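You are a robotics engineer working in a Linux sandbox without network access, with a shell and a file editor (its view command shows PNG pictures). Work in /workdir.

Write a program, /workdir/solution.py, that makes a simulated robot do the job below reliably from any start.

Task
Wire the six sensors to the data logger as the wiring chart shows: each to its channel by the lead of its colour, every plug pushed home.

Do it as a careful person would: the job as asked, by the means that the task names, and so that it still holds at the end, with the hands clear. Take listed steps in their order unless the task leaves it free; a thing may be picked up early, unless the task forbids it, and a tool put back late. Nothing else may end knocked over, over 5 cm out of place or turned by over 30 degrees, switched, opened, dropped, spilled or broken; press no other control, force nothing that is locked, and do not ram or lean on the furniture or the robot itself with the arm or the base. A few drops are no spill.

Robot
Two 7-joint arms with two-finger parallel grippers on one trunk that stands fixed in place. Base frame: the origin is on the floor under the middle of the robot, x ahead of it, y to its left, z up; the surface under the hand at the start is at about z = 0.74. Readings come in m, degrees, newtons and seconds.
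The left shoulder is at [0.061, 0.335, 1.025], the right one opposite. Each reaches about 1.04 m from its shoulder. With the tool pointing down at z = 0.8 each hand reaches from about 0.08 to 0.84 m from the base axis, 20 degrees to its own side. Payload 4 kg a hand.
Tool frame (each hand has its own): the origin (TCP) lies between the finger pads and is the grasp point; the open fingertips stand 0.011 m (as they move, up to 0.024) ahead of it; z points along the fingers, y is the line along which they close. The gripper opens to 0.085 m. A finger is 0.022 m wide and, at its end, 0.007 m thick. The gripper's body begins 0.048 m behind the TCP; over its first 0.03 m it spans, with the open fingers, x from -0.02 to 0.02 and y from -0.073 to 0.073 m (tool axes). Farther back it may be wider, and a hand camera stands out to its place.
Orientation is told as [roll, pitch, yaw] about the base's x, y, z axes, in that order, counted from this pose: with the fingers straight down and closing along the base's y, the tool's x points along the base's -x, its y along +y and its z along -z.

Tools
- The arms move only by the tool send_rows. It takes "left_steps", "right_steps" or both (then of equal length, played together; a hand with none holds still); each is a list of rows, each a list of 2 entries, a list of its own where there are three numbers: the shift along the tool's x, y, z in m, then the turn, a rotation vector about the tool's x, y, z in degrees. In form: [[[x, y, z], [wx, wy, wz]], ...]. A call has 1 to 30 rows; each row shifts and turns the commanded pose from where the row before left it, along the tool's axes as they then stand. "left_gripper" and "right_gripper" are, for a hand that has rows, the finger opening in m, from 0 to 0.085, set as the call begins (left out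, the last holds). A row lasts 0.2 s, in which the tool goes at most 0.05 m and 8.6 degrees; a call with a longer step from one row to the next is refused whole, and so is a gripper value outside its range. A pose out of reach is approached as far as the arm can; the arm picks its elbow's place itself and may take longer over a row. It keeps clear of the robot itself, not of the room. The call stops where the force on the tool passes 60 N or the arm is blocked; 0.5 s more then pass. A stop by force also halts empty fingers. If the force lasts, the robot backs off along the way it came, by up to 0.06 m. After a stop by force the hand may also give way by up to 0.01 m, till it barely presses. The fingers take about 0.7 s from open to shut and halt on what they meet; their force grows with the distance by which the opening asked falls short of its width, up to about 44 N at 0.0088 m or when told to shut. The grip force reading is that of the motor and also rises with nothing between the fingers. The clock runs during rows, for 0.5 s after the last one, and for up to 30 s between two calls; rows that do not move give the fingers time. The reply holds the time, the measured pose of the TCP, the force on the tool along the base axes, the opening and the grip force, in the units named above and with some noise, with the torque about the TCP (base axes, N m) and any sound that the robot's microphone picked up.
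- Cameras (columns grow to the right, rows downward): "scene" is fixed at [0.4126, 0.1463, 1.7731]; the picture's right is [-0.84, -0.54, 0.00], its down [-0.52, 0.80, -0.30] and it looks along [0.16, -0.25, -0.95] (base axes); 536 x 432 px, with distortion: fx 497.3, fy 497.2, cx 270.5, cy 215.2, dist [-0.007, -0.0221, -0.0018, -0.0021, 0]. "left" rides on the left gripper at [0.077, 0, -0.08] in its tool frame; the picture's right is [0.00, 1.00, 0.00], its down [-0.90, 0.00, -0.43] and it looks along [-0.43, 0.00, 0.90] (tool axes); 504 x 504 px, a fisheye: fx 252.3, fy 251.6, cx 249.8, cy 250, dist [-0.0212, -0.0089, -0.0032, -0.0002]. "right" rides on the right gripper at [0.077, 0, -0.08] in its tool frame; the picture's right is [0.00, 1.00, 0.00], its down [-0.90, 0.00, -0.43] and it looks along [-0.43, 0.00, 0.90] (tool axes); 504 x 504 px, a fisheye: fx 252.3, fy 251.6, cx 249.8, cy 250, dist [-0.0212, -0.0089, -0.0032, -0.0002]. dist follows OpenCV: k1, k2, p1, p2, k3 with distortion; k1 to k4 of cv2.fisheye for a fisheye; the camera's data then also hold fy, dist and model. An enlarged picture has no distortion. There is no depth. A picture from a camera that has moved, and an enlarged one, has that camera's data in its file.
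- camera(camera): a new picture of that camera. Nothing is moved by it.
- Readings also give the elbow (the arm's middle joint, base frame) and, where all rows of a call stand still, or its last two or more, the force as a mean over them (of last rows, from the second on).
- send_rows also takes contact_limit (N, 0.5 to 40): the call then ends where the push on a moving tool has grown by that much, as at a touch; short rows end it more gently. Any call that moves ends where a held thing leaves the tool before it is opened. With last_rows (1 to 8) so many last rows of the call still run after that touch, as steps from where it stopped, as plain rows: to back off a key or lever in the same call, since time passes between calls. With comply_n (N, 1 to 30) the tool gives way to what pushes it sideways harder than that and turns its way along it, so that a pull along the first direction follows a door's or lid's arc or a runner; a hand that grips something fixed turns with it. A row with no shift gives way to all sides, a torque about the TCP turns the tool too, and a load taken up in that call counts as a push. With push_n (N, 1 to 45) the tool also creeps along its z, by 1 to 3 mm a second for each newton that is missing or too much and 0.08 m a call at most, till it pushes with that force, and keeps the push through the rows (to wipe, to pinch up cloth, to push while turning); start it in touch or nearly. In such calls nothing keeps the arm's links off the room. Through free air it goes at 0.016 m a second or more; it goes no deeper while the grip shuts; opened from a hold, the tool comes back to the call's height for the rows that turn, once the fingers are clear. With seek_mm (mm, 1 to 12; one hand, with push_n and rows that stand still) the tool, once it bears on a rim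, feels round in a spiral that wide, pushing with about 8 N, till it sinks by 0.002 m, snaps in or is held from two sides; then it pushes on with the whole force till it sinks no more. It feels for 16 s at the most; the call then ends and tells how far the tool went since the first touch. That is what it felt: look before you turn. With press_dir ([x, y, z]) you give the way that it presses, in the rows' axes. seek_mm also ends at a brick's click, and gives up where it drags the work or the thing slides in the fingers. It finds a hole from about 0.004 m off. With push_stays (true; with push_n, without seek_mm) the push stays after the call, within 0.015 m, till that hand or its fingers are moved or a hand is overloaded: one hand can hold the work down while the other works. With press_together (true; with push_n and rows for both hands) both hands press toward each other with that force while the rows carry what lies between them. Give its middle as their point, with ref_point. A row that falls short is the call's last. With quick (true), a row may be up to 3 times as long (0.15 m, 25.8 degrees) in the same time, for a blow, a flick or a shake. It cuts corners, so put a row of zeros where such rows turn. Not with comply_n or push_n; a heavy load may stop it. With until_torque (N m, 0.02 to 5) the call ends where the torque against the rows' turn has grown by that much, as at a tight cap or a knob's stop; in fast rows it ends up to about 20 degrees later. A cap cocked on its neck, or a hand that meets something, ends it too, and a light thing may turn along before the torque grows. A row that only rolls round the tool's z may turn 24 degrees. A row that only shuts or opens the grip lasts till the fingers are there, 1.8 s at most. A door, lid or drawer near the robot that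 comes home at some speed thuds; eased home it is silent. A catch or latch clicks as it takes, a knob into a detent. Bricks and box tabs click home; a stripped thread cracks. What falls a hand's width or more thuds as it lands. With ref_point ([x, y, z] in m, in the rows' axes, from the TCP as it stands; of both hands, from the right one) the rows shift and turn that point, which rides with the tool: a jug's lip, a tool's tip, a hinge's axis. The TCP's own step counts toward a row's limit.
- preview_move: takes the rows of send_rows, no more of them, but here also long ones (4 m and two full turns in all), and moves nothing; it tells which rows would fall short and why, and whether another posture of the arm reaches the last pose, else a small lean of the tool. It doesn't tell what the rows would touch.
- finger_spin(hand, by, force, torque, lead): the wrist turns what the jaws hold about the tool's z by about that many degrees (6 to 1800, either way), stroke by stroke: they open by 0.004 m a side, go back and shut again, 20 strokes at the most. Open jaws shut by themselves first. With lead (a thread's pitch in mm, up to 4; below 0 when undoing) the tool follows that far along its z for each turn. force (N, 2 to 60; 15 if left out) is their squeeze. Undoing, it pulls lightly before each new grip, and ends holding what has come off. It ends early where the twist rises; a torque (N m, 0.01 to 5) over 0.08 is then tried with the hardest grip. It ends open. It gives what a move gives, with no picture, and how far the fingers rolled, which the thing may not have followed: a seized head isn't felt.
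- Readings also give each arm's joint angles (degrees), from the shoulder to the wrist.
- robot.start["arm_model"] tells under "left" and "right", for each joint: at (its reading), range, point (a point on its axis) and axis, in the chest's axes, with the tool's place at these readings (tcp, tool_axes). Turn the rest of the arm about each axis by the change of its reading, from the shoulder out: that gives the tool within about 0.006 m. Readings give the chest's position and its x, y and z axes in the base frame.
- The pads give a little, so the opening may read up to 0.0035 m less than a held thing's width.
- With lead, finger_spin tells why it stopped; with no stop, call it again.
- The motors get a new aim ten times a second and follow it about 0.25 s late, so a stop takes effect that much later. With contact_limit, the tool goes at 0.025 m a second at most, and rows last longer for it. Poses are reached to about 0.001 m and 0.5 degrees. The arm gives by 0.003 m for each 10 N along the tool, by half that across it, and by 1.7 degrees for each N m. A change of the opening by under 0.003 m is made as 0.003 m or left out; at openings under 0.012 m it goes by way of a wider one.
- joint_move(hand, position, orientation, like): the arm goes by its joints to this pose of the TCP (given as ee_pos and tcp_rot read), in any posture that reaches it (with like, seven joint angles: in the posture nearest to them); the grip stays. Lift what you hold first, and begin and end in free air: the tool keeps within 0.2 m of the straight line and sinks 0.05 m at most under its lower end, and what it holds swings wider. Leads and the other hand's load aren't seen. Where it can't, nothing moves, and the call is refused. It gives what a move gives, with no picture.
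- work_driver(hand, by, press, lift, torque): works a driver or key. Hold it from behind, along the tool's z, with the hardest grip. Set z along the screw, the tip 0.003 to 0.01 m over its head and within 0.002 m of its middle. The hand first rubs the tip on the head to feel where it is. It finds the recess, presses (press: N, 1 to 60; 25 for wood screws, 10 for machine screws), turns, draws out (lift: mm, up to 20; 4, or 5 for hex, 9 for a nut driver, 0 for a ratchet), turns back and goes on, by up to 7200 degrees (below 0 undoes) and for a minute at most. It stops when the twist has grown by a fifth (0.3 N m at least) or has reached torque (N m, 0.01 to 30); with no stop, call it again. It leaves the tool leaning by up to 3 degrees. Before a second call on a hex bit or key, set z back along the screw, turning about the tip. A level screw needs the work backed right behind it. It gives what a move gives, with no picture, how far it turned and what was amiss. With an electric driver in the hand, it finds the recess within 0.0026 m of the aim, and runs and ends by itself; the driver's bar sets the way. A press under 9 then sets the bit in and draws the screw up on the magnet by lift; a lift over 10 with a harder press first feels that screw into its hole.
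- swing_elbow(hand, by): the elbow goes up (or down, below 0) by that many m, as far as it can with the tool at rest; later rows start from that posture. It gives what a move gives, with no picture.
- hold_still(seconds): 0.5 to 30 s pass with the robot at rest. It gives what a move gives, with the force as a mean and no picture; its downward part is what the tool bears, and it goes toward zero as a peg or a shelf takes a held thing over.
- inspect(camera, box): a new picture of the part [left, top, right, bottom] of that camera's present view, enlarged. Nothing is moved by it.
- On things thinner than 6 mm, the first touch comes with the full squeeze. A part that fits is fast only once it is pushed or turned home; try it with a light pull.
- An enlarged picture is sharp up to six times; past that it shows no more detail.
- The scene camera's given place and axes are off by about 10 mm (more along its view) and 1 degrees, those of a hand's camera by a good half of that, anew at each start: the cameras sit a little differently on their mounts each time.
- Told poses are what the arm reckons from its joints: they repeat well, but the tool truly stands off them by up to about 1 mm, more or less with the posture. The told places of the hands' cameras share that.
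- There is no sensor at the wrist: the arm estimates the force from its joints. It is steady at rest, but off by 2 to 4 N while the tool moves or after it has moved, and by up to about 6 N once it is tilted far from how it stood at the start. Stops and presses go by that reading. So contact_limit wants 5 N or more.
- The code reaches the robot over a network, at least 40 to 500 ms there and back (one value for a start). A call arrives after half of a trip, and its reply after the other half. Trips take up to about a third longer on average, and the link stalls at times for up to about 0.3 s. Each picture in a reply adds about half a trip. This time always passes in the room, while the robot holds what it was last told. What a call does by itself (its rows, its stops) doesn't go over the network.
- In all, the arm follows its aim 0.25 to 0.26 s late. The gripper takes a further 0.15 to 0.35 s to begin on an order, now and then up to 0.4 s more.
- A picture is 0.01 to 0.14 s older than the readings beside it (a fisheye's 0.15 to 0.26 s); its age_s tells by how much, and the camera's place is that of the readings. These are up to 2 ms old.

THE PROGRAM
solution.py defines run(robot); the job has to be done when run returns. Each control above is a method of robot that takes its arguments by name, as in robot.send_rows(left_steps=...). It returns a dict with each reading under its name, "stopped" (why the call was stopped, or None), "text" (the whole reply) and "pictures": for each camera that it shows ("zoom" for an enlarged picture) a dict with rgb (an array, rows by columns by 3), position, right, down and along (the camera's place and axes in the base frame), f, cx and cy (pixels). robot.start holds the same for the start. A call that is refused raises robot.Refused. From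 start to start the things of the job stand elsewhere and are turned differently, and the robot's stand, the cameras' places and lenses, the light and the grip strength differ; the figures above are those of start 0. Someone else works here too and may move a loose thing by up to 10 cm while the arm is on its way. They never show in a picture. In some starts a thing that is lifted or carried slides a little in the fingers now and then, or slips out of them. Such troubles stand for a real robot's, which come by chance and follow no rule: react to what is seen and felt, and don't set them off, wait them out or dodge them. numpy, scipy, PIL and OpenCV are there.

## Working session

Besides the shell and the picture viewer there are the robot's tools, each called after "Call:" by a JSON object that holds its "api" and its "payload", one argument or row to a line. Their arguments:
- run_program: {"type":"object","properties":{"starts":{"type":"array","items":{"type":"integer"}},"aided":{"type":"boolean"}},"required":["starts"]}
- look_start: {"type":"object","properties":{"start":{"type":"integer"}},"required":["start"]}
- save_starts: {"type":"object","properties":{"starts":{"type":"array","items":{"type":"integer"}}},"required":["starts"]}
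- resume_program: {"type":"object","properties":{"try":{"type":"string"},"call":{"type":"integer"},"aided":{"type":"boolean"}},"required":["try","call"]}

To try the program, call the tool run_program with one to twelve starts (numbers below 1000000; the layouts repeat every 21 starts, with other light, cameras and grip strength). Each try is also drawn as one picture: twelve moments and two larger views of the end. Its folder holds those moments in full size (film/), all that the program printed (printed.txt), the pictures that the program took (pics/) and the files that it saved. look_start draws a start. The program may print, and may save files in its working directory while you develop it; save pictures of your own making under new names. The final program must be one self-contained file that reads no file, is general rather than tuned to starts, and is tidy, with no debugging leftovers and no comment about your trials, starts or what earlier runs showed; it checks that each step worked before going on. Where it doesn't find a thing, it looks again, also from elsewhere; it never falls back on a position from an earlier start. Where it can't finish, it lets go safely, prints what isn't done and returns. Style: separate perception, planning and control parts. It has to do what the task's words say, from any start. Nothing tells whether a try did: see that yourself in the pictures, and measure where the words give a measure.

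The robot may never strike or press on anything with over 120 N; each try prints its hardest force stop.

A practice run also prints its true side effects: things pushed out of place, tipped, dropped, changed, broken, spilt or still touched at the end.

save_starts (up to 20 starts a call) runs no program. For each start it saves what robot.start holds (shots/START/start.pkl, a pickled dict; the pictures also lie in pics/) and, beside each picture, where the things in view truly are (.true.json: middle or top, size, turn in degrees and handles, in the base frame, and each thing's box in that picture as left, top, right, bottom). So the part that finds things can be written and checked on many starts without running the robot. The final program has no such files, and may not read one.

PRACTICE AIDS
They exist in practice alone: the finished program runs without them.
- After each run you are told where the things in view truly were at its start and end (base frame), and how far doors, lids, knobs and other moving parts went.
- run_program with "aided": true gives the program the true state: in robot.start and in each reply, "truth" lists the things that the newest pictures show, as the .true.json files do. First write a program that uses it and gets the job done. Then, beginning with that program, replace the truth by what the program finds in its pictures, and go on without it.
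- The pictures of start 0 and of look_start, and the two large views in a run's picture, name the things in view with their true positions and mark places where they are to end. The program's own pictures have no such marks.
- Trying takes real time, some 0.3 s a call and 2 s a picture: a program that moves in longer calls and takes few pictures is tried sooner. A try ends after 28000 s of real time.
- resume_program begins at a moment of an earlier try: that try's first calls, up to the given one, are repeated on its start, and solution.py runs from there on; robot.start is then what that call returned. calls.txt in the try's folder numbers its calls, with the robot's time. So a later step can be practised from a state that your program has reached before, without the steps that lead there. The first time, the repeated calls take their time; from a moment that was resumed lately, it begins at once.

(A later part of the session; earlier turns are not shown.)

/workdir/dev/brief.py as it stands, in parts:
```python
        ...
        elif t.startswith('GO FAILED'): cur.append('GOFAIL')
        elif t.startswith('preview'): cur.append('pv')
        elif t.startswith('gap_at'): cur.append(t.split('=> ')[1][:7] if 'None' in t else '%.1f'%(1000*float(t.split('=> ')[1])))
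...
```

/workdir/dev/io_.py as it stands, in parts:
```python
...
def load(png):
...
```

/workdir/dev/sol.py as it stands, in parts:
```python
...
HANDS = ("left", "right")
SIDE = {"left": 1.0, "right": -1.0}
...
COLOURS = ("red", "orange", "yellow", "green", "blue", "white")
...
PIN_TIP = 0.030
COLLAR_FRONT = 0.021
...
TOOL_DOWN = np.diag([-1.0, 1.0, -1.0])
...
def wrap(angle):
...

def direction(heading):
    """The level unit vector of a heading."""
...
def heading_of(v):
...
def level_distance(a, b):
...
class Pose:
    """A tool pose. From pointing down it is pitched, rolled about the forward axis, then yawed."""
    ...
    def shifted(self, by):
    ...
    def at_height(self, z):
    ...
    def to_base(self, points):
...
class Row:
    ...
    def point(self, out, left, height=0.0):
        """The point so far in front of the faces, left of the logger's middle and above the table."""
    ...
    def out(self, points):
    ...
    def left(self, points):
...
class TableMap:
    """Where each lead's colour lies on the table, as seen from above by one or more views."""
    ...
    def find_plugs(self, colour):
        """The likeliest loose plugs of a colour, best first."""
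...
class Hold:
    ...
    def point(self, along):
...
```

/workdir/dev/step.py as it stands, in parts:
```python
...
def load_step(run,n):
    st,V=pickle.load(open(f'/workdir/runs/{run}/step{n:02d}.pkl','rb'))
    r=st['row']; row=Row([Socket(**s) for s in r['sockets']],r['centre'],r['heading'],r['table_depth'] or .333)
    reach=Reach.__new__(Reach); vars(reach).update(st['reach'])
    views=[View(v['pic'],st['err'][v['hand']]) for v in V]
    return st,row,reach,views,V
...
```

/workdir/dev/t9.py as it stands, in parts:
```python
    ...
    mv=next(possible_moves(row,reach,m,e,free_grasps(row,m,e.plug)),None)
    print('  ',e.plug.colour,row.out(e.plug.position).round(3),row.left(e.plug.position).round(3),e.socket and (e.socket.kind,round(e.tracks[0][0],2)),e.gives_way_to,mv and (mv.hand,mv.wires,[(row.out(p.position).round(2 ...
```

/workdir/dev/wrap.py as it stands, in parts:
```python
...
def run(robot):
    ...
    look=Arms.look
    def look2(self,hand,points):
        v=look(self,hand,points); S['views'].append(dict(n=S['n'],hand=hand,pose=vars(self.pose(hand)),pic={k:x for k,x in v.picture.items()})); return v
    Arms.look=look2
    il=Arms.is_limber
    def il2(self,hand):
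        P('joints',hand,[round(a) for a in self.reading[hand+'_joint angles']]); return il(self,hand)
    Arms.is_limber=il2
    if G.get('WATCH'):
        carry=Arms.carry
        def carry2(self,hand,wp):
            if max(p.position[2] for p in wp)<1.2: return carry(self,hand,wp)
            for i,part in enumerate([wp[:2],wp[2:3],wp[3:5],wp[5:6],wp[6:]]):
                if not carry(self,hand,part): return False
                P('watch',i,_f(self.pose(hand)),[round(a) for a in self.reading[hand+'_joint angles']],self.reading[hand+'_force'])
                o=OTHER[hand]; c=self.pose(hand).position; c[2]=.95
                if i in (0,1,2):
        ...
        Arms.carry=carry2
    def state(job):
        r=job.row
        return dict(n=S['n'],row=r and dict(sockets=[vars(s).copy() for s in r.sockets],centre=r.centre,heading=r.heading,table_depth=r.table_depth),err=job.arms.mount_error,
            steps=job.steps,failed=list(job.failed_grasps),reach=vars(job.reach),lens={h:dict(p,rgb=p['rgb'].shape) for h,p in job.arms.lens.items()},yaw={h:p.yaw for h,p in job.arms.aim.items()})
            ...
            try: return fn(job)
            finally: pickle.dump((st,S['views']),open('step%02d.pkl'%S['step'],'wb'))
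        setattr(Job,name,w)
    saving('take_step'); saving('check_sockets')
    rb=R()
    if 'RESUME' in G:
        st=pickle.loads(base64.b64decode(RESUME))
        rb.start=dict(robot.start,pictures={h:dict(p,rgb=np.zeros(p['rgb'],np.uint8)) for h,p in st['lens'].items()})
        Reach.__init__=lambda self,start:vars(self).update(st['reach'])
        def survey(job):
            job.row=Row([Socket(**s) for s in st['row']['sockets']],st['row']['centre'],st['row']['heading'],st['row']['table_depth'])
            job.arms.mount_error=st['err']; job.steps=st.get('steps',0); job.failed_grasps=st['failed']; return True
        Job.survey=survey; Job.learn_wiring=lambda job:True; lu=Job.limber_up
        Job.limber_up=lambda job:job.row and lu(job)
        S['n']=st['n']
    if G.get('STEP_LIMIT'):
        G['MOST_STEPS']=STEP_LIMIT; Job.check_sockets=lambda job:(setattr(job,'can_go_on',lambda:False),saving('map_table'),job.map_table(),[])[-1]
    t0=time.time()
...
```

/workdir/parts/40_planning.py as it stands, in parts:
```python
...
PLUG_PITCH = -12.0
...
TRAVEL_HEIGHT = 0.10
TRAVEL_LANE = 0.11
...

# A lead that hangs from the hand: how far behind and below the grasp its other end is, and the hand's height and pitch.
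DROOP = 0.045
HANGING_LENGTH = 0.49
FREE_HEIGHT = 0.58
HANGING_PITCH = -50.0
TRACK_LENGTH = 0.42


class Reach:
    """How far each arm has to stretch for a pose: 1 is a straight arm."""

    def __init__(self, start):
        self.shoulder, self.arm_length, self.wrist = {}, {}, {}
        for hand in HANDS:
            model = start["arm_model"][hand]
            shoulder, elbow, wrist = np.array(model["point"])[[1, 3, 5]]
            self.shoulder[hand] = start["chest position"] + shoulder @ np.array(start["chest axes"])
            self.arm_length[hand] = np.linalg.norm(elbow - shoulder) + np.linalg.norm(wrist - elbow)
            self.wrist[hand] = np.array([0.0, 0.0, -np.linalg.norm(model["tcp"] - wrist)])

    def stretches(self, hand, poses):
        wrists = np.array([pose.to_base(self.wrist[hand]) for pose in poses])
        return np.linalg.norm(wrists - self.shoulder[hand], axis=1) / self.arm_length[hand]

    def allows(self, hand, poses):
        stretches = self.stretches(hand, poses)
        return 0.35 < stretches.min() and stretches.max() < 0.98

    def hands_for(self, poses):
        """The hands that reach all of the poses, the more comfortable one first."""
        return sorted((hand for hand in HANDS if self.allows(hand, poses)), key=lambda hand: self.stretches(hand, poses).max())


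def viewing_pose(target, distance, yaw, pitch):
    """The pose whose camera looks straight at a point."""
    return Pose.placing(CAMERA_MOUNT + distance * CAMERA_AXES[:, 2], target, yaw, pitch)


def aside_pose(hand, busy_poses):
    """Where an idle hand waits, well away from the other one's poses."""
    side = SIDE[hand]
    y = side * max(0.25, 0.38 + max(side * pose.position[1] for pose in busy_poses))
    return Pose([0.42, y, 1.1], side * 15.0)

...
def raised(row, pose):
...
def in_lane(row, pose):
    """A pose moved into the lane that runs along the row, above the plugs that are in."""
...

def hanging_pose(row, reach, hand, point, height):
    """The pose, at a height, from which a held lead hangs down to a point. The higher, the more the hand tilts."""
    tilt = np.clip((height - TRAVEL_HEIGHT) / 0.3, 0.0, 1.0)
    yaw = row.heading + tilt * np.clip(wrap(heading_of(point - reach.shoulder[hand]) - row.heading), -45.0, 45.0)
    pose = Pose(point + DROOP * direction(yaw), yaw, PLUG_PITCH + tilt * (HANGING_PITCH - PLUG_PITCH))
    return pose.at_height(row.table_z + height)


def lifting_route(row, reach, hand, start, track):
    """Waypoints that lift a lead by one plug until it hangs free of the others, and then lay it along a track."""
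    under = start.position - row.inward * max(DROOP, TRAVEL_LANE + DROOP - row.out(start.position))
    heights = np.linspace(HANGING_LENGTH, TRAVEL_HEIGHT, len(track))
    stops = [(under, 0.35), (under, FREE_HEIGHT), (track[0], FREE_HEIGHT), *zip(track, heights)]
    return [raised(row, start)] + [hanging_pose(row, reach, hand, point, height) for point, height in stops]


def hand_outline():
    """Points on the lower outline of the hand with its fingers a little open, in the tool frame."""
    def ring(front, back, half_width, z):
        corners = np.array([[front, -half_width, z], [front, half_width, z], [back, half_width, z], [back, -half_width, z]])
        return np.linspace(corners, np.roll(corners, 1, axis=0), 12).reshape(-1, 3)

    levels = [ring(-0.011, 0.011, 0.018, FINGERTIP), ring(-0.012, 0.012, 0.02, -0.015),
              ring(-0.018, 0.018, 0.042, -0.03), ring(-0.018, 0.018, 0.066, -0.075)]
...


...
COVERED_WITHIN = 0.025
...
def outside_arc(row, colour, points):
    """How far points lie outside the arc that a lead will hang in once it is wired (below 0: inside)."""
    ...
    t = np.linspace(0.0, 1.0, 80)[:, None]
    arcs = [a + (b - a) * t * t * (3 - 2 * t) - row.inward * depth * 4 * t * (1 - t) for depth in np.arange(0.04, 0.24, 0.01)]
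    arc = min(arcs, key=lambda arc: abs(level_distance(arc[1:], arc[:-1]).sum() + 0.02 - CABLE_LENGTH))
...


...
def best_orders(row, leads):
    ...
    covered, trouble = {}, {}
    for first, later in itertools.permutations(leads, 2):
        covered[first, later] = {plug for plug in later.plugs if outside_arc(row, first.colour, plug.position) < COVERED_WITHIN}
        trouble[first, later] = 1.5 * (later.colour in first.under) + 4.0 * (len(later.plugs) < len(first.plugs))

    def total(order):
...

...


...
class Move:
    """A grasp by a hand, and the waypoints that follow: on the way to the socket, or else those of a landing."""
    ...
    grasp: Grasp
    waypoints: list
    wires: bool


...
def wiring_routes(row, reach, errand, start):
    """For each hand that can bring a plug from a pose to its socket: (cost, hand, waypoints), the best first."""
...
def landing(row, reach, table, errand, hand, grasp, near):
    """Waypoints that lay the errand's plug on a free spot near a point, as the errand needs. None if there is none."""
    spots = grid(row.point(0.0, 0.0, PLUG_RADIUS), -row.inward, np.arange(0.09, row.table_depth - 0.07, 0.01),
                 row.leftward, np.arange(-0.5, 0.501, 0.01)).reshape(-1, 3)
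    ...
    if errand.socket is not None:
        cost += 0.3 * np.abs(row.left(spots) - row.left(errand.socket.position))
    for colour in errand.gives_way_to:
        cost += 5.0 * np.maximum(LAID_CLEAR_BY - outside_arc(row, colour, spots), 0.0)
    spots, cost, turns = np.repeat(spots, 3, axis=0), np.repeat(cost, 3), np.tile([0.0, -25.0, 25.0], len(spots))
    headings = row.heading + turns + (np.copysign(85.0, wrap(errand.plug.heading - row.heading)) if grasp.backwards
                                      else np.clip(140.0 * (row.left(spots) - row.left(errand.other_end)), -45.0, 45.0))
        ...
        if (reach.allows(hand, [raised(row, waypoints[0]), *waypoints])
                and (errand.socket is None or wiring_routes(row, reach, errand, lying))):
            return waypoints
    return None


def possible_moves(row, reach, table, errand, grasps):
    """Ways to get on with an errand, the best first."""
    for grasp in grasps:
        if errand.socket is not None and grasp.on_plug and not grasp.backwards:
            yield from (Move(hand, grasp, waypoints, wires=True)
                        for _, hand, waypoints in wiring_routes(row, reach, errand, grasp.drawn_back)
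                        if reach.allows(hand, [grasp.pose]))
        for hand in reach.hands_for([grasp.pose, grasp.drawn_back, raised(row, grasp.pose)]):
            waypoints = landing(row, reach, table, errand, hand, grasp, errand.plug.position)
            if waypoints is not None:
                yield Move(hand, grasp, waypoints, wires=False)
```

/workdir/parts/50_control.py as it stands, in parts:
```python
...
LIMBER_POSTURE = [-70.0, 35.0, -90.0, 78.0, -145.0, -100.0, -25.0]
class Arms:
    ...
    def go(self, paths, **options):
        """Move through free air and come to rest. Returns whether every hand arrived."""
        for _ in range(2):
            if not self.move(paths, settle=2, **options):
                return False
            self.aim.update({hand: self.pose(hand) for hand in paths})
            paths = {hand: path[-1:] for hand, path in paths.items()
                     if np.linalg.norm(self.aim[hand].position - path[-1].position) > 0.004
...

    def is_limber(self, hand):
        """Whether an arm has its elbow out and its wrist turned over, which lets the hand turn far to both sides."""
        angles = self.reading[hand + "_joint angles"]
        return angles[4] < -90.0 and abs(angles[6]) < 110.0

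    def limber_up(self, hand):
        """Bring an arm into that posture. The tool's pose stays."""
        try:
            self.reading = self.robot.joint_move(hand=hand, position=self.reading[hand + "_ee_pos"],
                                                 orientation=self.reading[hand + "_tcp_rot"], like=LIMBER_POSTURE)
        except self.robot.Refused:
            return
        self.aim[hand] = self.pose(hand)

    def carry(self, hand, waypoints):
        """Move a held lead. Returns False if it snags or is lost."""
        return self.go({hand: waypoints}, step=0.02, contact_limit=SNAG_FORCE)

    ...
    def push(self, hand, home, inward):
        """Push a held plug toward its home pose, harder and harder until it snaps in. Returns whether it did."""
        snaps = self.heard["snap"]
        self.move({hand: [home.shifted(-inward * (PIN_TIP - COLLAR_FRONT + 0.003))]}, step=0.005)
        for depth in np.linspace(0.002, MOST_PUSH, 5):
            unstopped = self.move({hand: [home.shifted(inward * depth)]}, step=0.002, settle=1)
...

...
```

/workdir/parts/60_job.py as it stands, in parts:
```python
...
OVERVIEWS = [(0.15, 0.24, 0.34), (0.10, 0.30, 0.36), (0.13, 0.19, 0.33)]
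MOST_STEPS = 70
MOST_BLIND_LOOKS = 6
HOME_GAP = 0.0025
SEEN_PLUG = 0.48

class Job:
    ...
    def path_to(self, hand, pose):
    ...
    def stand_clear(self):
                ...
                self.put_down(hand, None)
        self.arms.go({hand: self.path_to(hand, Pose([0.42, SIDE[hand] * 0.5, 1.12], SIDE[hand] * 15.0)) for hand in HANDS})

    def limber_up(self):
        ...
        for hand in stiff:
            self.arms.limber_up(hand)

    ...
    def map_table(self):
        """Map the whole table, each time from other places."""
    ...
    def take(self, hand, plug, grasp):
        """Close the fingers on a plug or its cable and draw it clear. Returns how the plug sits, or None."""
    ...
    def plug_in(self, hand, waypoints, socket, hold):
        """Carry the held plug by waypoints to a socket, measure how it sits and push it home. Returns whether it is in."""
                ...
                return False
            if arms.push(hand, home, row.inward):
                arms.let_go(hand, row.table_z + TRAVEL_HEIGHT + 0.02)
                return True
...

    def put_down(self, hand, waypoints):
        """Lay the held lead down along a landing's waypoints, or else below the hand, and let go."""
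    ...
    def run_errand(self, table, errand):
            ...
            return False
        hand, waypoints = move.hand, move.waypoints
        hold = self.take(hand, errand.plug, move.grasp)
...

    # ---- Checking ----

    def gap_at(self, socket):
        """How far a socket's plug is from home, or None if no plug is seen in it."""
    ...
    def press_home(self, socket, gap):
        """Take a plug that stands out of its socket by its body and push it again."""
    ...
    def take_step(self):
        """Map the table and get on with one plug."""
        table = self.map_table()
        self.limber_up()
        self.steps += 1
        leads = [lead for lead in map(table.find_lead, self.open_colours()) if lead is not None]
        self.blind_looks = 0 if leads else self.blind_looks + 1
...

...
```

View /workdir/tmp/a.png

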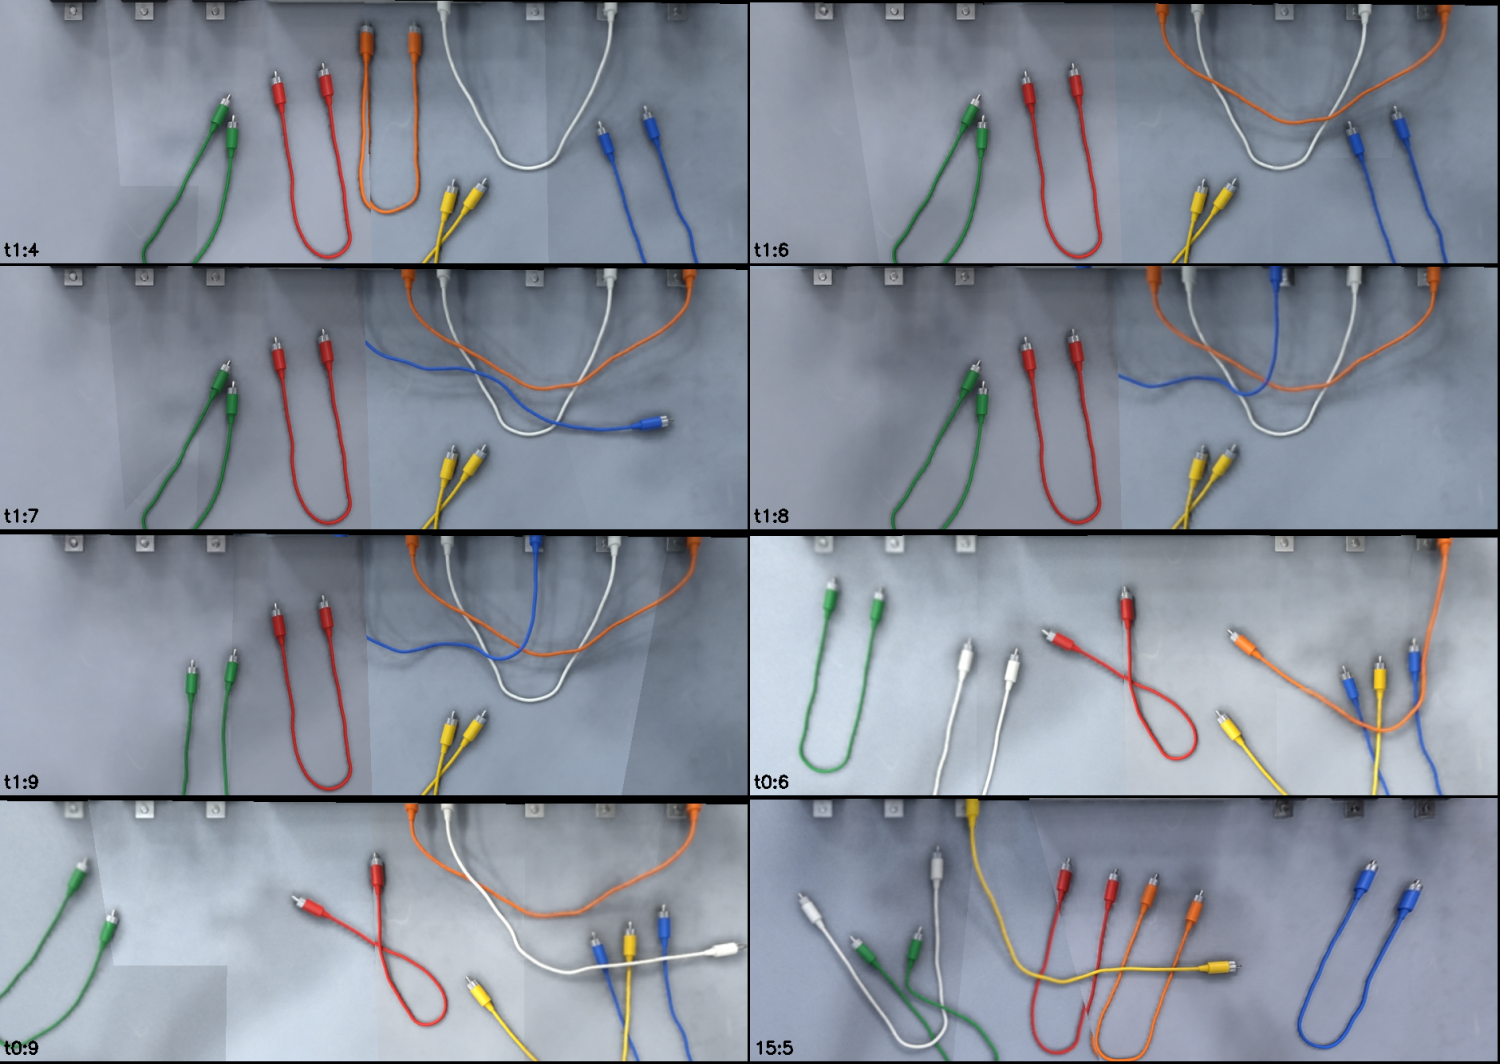

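```bash
cd /workdir && grep -h "watch\|choose_move.*P(.*P(.*P(.*P(" runs/021_start15/log.txt runs/021_start0/log.txt| cut -c1-250; grep -h "joints right" runs/021_start0/log.txt runs/021_start1/log.txt | cut -c25- | tr '\n' ' '; cd dev; cat > t10.py <<'E'
from step import *
for run in sys.argv[1:]:
    st,row,reach,views,V=load_step(run,1)
    print(run,row.centre,round(row.heading,2),{h:(e[:3]*1000).round(1).tolist()+np.degrees(e[3:]).round(2).tolist() for h,e in st['err'].items()})
    P={}
    for k in (0,2):
        m=TableMap(row,[views[k]],(0,.333),(-.1,.1),.001)
        P[k]=[p for c in COLOURS for p in m.find_plugs(c) if p.score>.8]
    for a in P[0]:
        for b in P[2]:
            if a.colour==b.colour and level_distance(a.position,b.position)<.02: print('  ',a.colour,a.position[:2],(b.position-a.position)[:2]*1000)
E
python t10.py 021_start1 020_start1 021_start0 021_start15 020_start6; grep -B3 -A22 "gap_at blue-channel" ../runs/020_start1/log.txt | cut -c1-170 | head -32
```

```text
 134   254  choose_move E(yellow[565.3 -275.2] h-27 s0.90->yellow-sensor) => M(right G(b2 P([560.0 -272.5 765.6] y-27 p-12)) P([530.6 -306.3 1229.8] y3 p-50) P([478.0 -89.3 1034.8] y20 p-37) P([595.1 71.3 839.8] y0 p-12))
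 140   276   watch 0 P([529.7 -250.6 1090.3] y8 p-44) [-91, 6, -105, 116, -157, -23, -21] [1.9, -1.9, -1.9]
 142   287   watch 1 P([530.1 -251.1 1319.5] y10 p-50) [-94, 17, -126, 83, -149, -59, -21] [1.6, -1.0, -1.5]
 144   294   watch 2 P([531.5 -306.2 1229.5] y3 p-50) [-104, 19, -128, 101, -141, -45, -31] [1.1, -1.5, 1.2]
 146   307   watch 3 P([478.3 -89.8 1034.9] y20 p-37) [-110, -6, -138, 116, -176, -23, -12] [1.4, -2.0, 0.0]
 147   324   watch 4 P([645.0 71.3 802.4] y0 p-12) [-142, -61, -174, 52, -176, -58, -37] [-1.0, -0.3, 2.0]
 155   296  choose_move E(orange[628.4 -215.2] h2 s0.91->orange-sensor) => M(right G(b2 P([622.4 -215.5 766.1] y2 p-12)) P([629.5 -199.8 1230.4] y13 p-50) P([468.3 -344.0 1035.4] y-1 p-37) P([596.0 -510.0 840.4] y0 p-12))
 161   319   watch 0 P([589.4 -208.0 1090.4] y11 p-44) [-46, 23, -80, 107, -121, -37, -53] [0.4, 0.6, -0.8]
 163   330   watch 1 P([589.2 -205.5 1320.3] y13 p-50) [-54, 22, -101, 74, -134, -64, -29] [0.8, -0.5, 0.8]
 165   336   watch 2 P([630.3 -199.7 1230.7] y13 p-50) [-48, 24, -90, 87, -127, -50, -37] [0.3, 0.3, -0.4]
 167   350   watch 3 P([468.9 -344.0 1034.8] y-1 p-37) [-91, 25, -110, 126, -123, -38, -53] [1.4, -0.4, 0.6]
 168   366   watch 4 P([648.0 -509.6 803.5] y0 p-12) [-48, 64, -62, 81, -117, -58, -22] [1.6, 0.1, 0.4]
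 233   484  choose_move E(white[546.9 70.7] h-13 s0.84->white-channel) => M(right G(b2 P([541.1 72.0 766.1] y-13 p-12)) P([543.7 -654.8 1230.4] y-33 p-50) P([513.4 -429.7 1035.4] y-8 p-37) P([595.7 -230.0 840.4] y0 p-12))
 239   507   watch 0 P([498.9 105.6 1090.6] y38 p-44) [9, 26, -58, 95, -121, -40, -55] [1.5, -0.7, -1.8]
 241   518   watch 1 P([497.0 110.8 1319.9] y45 p-50) [3, 23, -74, 62, -137, -63, -24] [0.7, -1.1, -1.0]
 244   554   watch 2 P([544.2 -654.8 1228.5] y-33 p-50) [-93, 32, -99, 87, -116, -58, -44] [1.6, 1.0, -0.3]
 246   568   watch 3 P([513.8 -429.4 1035.3] y-8 p-37) [-84, 33, -98, 118, -115, -44, -54] [0.7, -0.4, 1.2]
 247   584   watch 4 P([648.2 -230.2 803.7] y0 p-12) [-20, 62, -61, 86, -111, -60, -57] [-0.4, 0.4, -0.9]
 [-48, 22, -88, 89, 22, 90, 140]  [-35, 38, -63, 65, -147, -95, -19]  [-30, 45, -60, 46, -141, -104, -10]  [-28, 42, -67, 63, -142, -96, -27]  [-36, 41, -71, 65, -142, -97, -24]  [-31, 46, -66, 46, -137, -105, -11]  [-28, 44, -71, 62, -139, -98, -29]  [-37, 42, -74, 65, -140, -98, -25]  [-32, 47, -70, 46, -134, -107, -13]  [-5, 16, -40, 77, 10, 90, 146]  [-49, 35, -88, 86, -145, -92, -37]  [-47, 42, -88, 73, -137, -102, -30]  [-36, 48, -100, 83, -131, -102, -55]  [-46, 47, -104, 86, -133, -103, -50]  [-47, 45, -93, 73, -133, -104, -33]  [-38, 41, -90, 83, -138, -96, -48]  [-47, 27, -76, 86, -154, -87, -28]  [-45, 34, -73, 73, -148, -95, -21] 021_start1 [ 0.6048 -0.0809  0.7854] -0.09 {'left': [4.7, -5.0, -1.5, 0.29, 0.04, 0.36], 'right': [1.7, 5.9, 8.8, -0.41, 0.19, 0.45]}
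   red [ 0.4972 -0.0192] [-1.6184  1.1316]
   orange [ 0.5516 -0.0696] [-1.7484  0.8716]
   orange [ 0.5506 -0.1303] [-0.8684  1.4932]
020_start1 [ 0.6058 -0.0808  0.7845] -0.02 {'left': [4.5, -5.2, -0.6, 0.26, 0.13, 0.25], 'right': [1.1, 4.3, 9.8, -0.57, 0.22, 0.39]}
   red [ 0.4981 -0.0191] [-0.0844  0.0991]
   orange [ 0.5526 -0.0695] [-0.87   -0.2497]
   orange [ 0.5516 -0.13  ] [0.13   0.2494]
021_start0 [ 0.7055 -0.1298  0.7854] 0.07 {'left': [2.3, -2.2, 5.0, -0.33, 0.29, 0.21], 'right': [3.9, 6.8, 6.5, -0.23, -0.07, 0.05]}
   red [ 0.5858 -0.0548] [0.7488 1.2512]
   red [ 0.6014 -0.1135] [1.1597 1.0951]
   orange [ 0.6082 -0.1534] [0.6188 1.3712]
   orange [ 0.6276 -0.216 ] [1.8688 0.8812]
021_start15 [ 0.7054 -0.1287  0.7848] 0.08 {'left': [-4.8, 0.6, -10.1, -0.05, -0.21, -0.45], 'right': [-5.7, -1.6, -7.4, 0.06, -0.14, -0.32]}
   red [ 0.5886 -0.1109] [-0.9557  0.6496]
   red [ 0.601  -0.0519] [-0.9457  0.8896]
   orange [ 0.5832 -0.1579] [-0.7513  0.6287]
   orange [ 0.5621 -0.2143] [-0.36  0.24]
020_start6 [ 0.705  -0.0294  0.7851] -0.01 {'left': [-5.9, 5.3, 10.0, 0.05, -0.67, -0.6], 'right': [1.9, 1.0, 4.9, 0.3, 0.79, -0.13]}
   red [0.6108 0.047 ] [-1.3799  1.0002]
   red [ 0.6162 -0.0131] [-1.3899  0.74  ]
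   orange [ 0.6478 -0.0919] [-0.62    0.6302]
   yellow [ 0.5407 -0.0881] [-0.2499  1.37  ]
 675  1259    fit_seat red-channel => (0.0006, 0.6721)
 675  1259   gap_at red-channel => 0.0006
 679  1262    fit_seat blue-channel => (0.0034, 0.6387)
 679  1262   gap_at blue-channel => 0.0034
 682  1268    lower right P([574.4 -60.8 803.3] y-0 p-12) => 0.0001
 683  1270     > ('r', '[574.1 -60.9 803.6]', [1.2, 0.5, 3.1], 0.0141) None None
 683  1270    shut right => None
 684  1271     > ('r', '[573.1 -60.9 804.9]', [15.8, 1.2, 0.2], 0.0141) None None
 685  1274     > ('r', '[573.8 -60.9 804.2]', [-7.2, -2.2, 6.4], 0.0141) None None
 686  1275     > ('r', '[574.2 -60.7 803.7]', [-14.8, -5.6, 9.7], 0.0141) None None
 687  1276     > ('r', '[575.0 -60.6 803.2]', [-21.5, -5.9, 10.6], 0.0141) None None
 688  1278     > ('r', '[575.8 -60.4 803.3]', [-27.8, -7.0, 12.5], 0.0141) None None
 689  1279     > ('r', '[578.3 -60.5 803.4]', [-33.8, -6.6, 13.8], 0.0141) None None
 689  1279    push right P([577.8 -60.8 803.3] y-0 p-12) [1000.0 -0.3 0.0] => False
 692  1286    let_go right 0.8595 => None
 692  1286   press_home blue-channel 0.0034 => None
 696  1289    fit_seat blue-channel => (0.0034, 0.6437)
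 696  1289   gap_at blue-channel => 0.0034
 699  1295    lower right P([574.4 -60.8 803.3] y-0 p-12) => -0.0001
 700  1297     > ('r', '[574.1 -60.7 803.3]', [1.9, 0.2, 2.2], 0.0141) None None
 700  1297    shut right => None
 701  1298     > ('r', '[573.5 -61.0 805.1]', [13.4, -0.5, 0.7], 0.0141) None None
 702  1300     > ('r', '[574.0 -60.9 804.4]', [-8.6, -3.0, 6.1], 0.0141) None None
 703  1302     > ('r', '[574.4 -60.8 803.9]', [-16.2, -4.5, 8.0], 0.0141) None None
 704  1303     > ('r', '[575.4 -60.7 803.4]', [-23.2, -5.6, 8.7], 0.0141) None None
 705  1305     > ('r', '[576.3 -60.8 803.6]', [-29.6, -6.7, 11.4], 0.0141) None None
 706  1306     > ('r', '[579.4 -60.5 803.9]', [-34.1, -10.1, 14.1], 0.0141) None None
 706  1306    push right P([577.8 -60.8 803.3] y-0 p-12) [1000.0 -0.3 0.0] => False
 709  1312    let_go right 0.8595 => None
 709  1312   press_home blue-channel 0.0034 => None
 713  1316    fit_seat blue-channel => (0.0034, 0.6362)
 713  1316   gap_at blue-channel => 0.0034
```

```bash
cd /workdir && python - <<'E'
p='parts/40_planning.py'
s=open(p).read()
a=s.index('class Reach'); b=s.index('def viewing_pose')
s=s[:a]+'''class Reach:
    """What the arms can reach, judged by where their wrists have to be."""

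    def __init__(self, start):
        self.shoulder = {}
        for hand in HANDS:
            model = start["arm_model"][hand]
            shoulder, elbow, wrist = np.array(model["point"])[[1, 3, 5]]
            self.shoulder[hand] = start["chest position"] + shoulder @ np.array(start["chest axes"])
        self.upper_arm, self.forearm, self.tool = np.linalg.norm([elbow - shoulder, wrist - elbow, model["tcp"] - wrist], axis=1)

    def to_wrist(self, hand, pose):
        return pose.to_base([0.0, 0.0, -self.tool]) - self.shoulder[hand]

    def stretches(self, hand, poses):
        """How far the arm has to stretch for each pose: 1 is a straight arm."""
        return np.linalg.norm([self.to_wrist(hand, pose) for pose in poses], axis=1) / (self.upper_arm + self.forearm)

    def allows(self, hand, poses):
        stretches = self.stretches(hand, poses)
        return 0.35 < stretches.min() and stretches.max() < 0.98

    def hands_for(self, poses):
        """The hands that reach all of the poses, the more comfortable one first."""
        return sorted((hand for hand in HANDS if self.allows(hand, poses)), key=lambda hand: self.stretches(hand, poses).max())

    def wrist_bend(self, hand, pose):
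        """The angle between the forearm and the tool, with the elbow up and the tool pitched in the arm's plane."""
        way = self.to_wrist(hand, pose)
        span = np.linalg.norm(way)
        at_wrist = np.arccos(np.clip((span ** 2 + self.forearm ** 2 - self.upper_arm ** 2) / (2 * span * self.forearm), -1.0, 1.0))
        return 90.0 + np.degrees(np.arcsin(way[2] / span) - at_wrist) + pose.pitch


'''+s[b:]
a=s.index('def hanging_pose'); b=s.index('def hand_outline')
s=s[:a]+'''def hanging_pose(row, reach, hand, point, height):
    """The pose, at a height, from which a held lead hangs down to a point. The hand tilts no more than the arm needs."""
    yaw = row.heading + np.clip(wrap(heading_of(point - reach.shoulder[hand]) - row.heading), -45.0, 45.0)
    for pitch in np.arange(PLUG_PITCH, -65.0, -4.0):
        pose = Pose(point + DROOP * direction(yaw), yaw, pitch).at_height(row.table_z + height)
        if reach.stretches(hand, [pose])[0] < 0.94 and reach.wrist_bend(hand, pose) < 92.0:
            break
    return pose


def lifting_route(row, reach, hand, start, track):
    """Waypoints that lift a lead by one plug until it hangs free of the others, and then lay it along a track."""
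    under = row.point(np.clip(row.out(start.position) + DROOP, TRAVEL_LANE + DROOP, 0.2), row.left(start.position))
    tip, bend, end = track
    stops = [(under, 0.35), (under, FREE_HEIGHT), ((under + tip) / 2, FREE_HEIGHT), (tip, FREE_HEIGHT),
             (tip, HANGING_LENGTH), (bend, (HANGING_LENGTH + TRAVEL_HEIGHT) / 2)]
    return [raised(row, start), *(hanging_pose(row, reach, hand, point, height) for point, height in stops),
            in_lane(row, Pose(end, row.heading, PLUG_PITCH))]


'''+s[b:]
s=s.replace("""# A lead that hangs from the hand: how far behind and below the grasp its other end is, and the hand's height and pitch.
DROOP = 0.045
HANGING_LENGTH = 0.49
FREE_HEIGHT = 0.58
HANGING_PITCH = -50.0
""","""# A lead that hangs from the hand: how far behind and below the grasp its other end is, the height at which it is
# clear of the other leads, and how far the hand travels to lay it down again.
DROOP = 0.05
HANGING_LENGTH = 0.485
FREE_HEIGHT = 0.57
""")
s=s.replace('''        covered[first, later] = {plug for plug in later.plugs if outside_arc(row, first.colour, plug.position) < COVERED_WITHIN}
''','''        too_late = len(first.plugs) == 1 and first.colour in later.under
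        covered[first, later] = {plug for plug in later.plugs
                                 if outside_arc(row, first.colour, plug.position) < COVERED_WITHIN and not too_late}
''')
s=s.replace('''    """Waypoints that lay the errand's plug on a free spot near a point, as the errand needs. None if there is none."""''',
'''    """The move that lays the errand's plug on a free spot near a point, as the errand needs. None if there is none."""''')
s=s.replace("np.arange(0.09, row.table_depth - 0.07, 0.01)","np.arange(0.09, row.table_depth - 0.075, 0.01)")
s=s.replace('''        cost += 0.3 * np.abs(row.left(spots) - row.left(errand.socket.position))
''','''        cost += 0.3 * np.abs(row.left(spots) - row.left(errand.socket.position))
    else:
        sides = np.sign(row.left(np.vstack([near, spots])) - row.left(errand.other_end))
        cost += 0.25 * (sides[1:] != sides[0])
''')
s=s.replace('''wiring_routes(row, reach, errand, lying))):
            return waypoints
''','''wiring_routes(row, reach, errand, lying))):
            return Move(hand, grasp, waypoints, cost[i], wires=False)
''')
a=s.index('def possible_moves')
s=s[:a]+'''def possible_moves(row, reach, table, errand, grasps):
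    """Ways to get on with an errand, the best first."""
    for grasp in grasps:
        hands = reach.hands_for([grasp.pose, grasp.drawn_back, raised(row, grasp.pose)])
        if errand.socket is not None and grasp.on_plug and not grasp.backwards:
            yield from (Move(hand, grasp, waypoints, cost, wires=True)
                        for cost, hand, waypoints in wiring_routes(row, reach, errand, grasp.drawn_back) if hand in hands)
        landings = (landing(row, reach, table, errand, hand, grasp, errand.plug.position) for hand in hands)
        yield from sorted(filter(None, landings), key=lambda move: move.cost)
'''
s=s.replace('''    waypoints: list
    wires: bool''','''    waypoints: list
    cost: float
    wires: bool''')
open(p,'w').write(s)

p='parts/50_control.py'
s=open(p).read()
a=s.index('    def is_limber'); b=s.index('    def carry')
s=s[:a]+'''    def is_limber(self, hand):
        """Whether an arm has its elbow out and its wrist turned over, which lets the hand turn far to both sides."""
        angles = self.reading[hand + "_joint angles"]
        return angles[1] > 5.0 and -160.0 < angles[2] < 10.0 and angles[4] < -60.0

    def limber_up(self, hand, pose):
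        """Go to a pose in free air by the joints, into that posture."""
        orientation = Rotation.from_matrix(pose.axes @ TOOL_DOWN).as_euler("xyz", degrees=True)
        try:
            self.reading = self.robot.joint_move(hand=hand, position=pose.position.tolist(),
                                                 orientation=orientation.tolist(), like=LIMBER_POSTURE)
        except self.robot.Refused:
            return
        self.aim[hand] = self.pose(hand)

'''+s[b:]
s=s.replace('''        self.move({hand: [home.shifted(-inward * (PIN_TIP - COLLAR_FRONT + 0.003))]}, step=0.005)
        for depth''','''        for depth''')
open(p,'w').write(s)

p='parts/60_job.py'
s=open(p).read()
s=s.replace("self.path_to(hand, Pose([0.42, SIDE[hand] * 0.5, 1.12], SIDE[hand] * 15.0))","self.path_to(hand, REST_POSES[hand])")
s=s.replace("self.arms.limber_up(hand)","self.arms.limber_up(hand, REST_POSES[hand])")
s=s.replace("MOST_STEPS = 70","REST_POSES = {hand: Pose([0.42, SIDE[hand] * 0.5, 1.12], SIDE[hand] * 15.0) for hand in HANDS}\nMOST_STEPS = 70")
s=s.replace('''        table = self.map_table()
        self.limber_up()
''','''        self.limber_up()
        table = self.map_table()
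''')
s=s.replace('''            if arms.push(hand, home, row.inward):
''','''            arms.move({hand: [home.shifted(-(PIN_TIP - COLLAR_FRONT + 0.003) * row.inward)]}, step=0.005)
            if arms.push(hand, home, row.inward):
''')
a=s.index('        hand, waypoints = move.hand'); b=s.index('    # ---- Checking')
s=s[:a]+'''        hand, grasp = move.hand, move.grasp
        hold = self.take(hand, errand.plug, grasp)
        if hold is None:
            self.failed_grasps.append(grasp.point)
            return False
        if move.wires:
            if self.plug_in(hand, move.waypoints, errand.socket, hold):
                return True
            move = landing(self.row, self.reach, table, errand, hand, grasp, self.arms.aim[hand].position)
        self.put_down(hand, move and move.waypoints)
        return False

'''+s[b:]
s=s.replace('''            for _ in range(2):
                if gap is not None and gap > HOME_GAP:
                    self.press_home(socket, gap)
                    gap = self.gap_at(socket)
''','''            if gap is not None and gap > DOUBTFUL_GAP:
                self.press_home(socket, gap)
                gap = self.gap_at(socket)
''')
s=s.replace("HOME_GAP = 0.0025\n","DOUBTFUL_GAP = 0.0028\nHOME_GAP = 0.004\n")
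open(p,'w').write(s)

p='dev/step.py'
s=open(p).read()
s=s.replace("reach=Reach.__new__(Reach); vars(reach).update(st['reach'])","reach=Reach(pickle.load(open('/workdir/shots/0/start.pkl','rb')))")
open(p,'w').write(s)
p='dev/wrap.py'
s=open(p).read()
a=s.index("    if G.get('WATCH')"); b=s.index("    def state(job)")
s=s[:a]+s[b:]
s=s.replace("Reach.__init__=lambda self,start:vars(self).update(st['reach'])\n        ","")
open(p,'w').write(s)
p='dev/brief.py'
s=open(p).read()
s=s.replace("        elif t.startswith('preview'): cur.append('pv')","        elif t.startswith('preview'): cur.append('pv'+t.split()[1][0]+''.join(re.findall(r'\\d',t.split('joint')[1].split('at its')[0]) if 'joint' in t else []))\n        elif t.startswith('limber_up'): cur.append('LIMBER')")
open(p,'w').write(s)
E
python dev/build.py dev/wrap.py; cd dev; sed -i 's/round(p.yaw)) for p in mv.waypoints\[-3:\]/round(p.yaw),round(p.pitch)) for p in mv.waypoints[-6:]/' t9.py;  python t9.py 020_start0:5 020_start15:4 021_start15:5 020_start1:1 020_start1:5 020_start1:23 020_start6:20 | sed 's/np.float64//g; s/[()]//g'
```

```text
020_start0:5 ['red', ['orange'], 'blue', ['yellow']] ['2.0', 'owrygb', '3.0', 'worygb', '4.0', 'yorgbw']
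   orange 0.077 -0.085 'sensor', 0.07  'right', True, [0.12, -0.08, 14, -32, 0.09, -0.07, 13, -32, 0.07, -0.07, 13, -36, 0.07, -0.07, 13, -24, 0.23, -0.21, -1, -12, 0.11, -0.38, 0, -12] 0.6 0.0
020_start15:4 [] ['1.0', 'yowrgb', '2.0', 'ryogbw', '2.0', 'oywrgb']
   yellow 0.141 -0.147 'channel', 0.03  'right', True, [0.15, -0.12, 9, -28, 0.18, 0.21, 41, -40, 0.2, 0.52, 45, -64, 0.2, 0.52, 45, -60, 0.24, 0.31, 45, -12, 0.11, 0.1, 0, -12] 0.5 0.0
021_start15:5 ['red', ['orange', 'yellow']] ['1.0', 'yowrgb', '5.0', 'oywrgb', '5.0', 'wyorgb']
   yellow 0.211 -0.117 'channel', 0.0  'right', True, [0.21, -0.08, -87, -12] 0.3 0.0
020_start1:1 [] ['2.0', 'obwrgy', '2.0', 'wrogyb', '3.0', 'ryogbw']
   yellow 0.141 -0.132 None 'orange', 'blue', 'white', 'red', 'green' 'left', False, [0.31, -0.14, 9, -12, 0.26, -0.13, 9, -12] 0.6 0.1
020_start1:5 [] ['0.0', 'bwrgy', '0.0', 'wrgyb', '2.0', 'rgybw']
   white 0.084 0.258 'channel', 0.03  'right', True, [0.14, 0.29, 45, -48, 0.1, -0.11, 18, -28, 0.08, -0.53, -30, -28, 0.08, -0.53, -30, -20, 0.15, -0.31, -9, -12, 0.11, -0.1, 0, -12] 0.5 0.1
020_start1:23 [] ['0.0', 'y']
   yellow 0.257 -0.139 'channel', 0.03  'left', True, [0.16, -0.18, -45, -48, 0.12, 0.15, -32, -28, 0.07, 0.51, 11, -28, 0.07, 0.51, 11, -16, 0.15, 0.29, -18, -12, 0.11, 0.1, 0, -12] 0.1 0.0
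020_start6:20 [] ['0.0', 'w']
   white 0.253 0.193 'channel', 0.03  'right', True, [0.16, 0.23, 45, -52, 0.11, -0.14, 17, -32, 0.07, -0.52, -20, -36, 0.07, -0.52, -20, -24, 0.15, -0.31, 0, -12, 0.11, -0.1, 0, -12] 0.1 0.0
```

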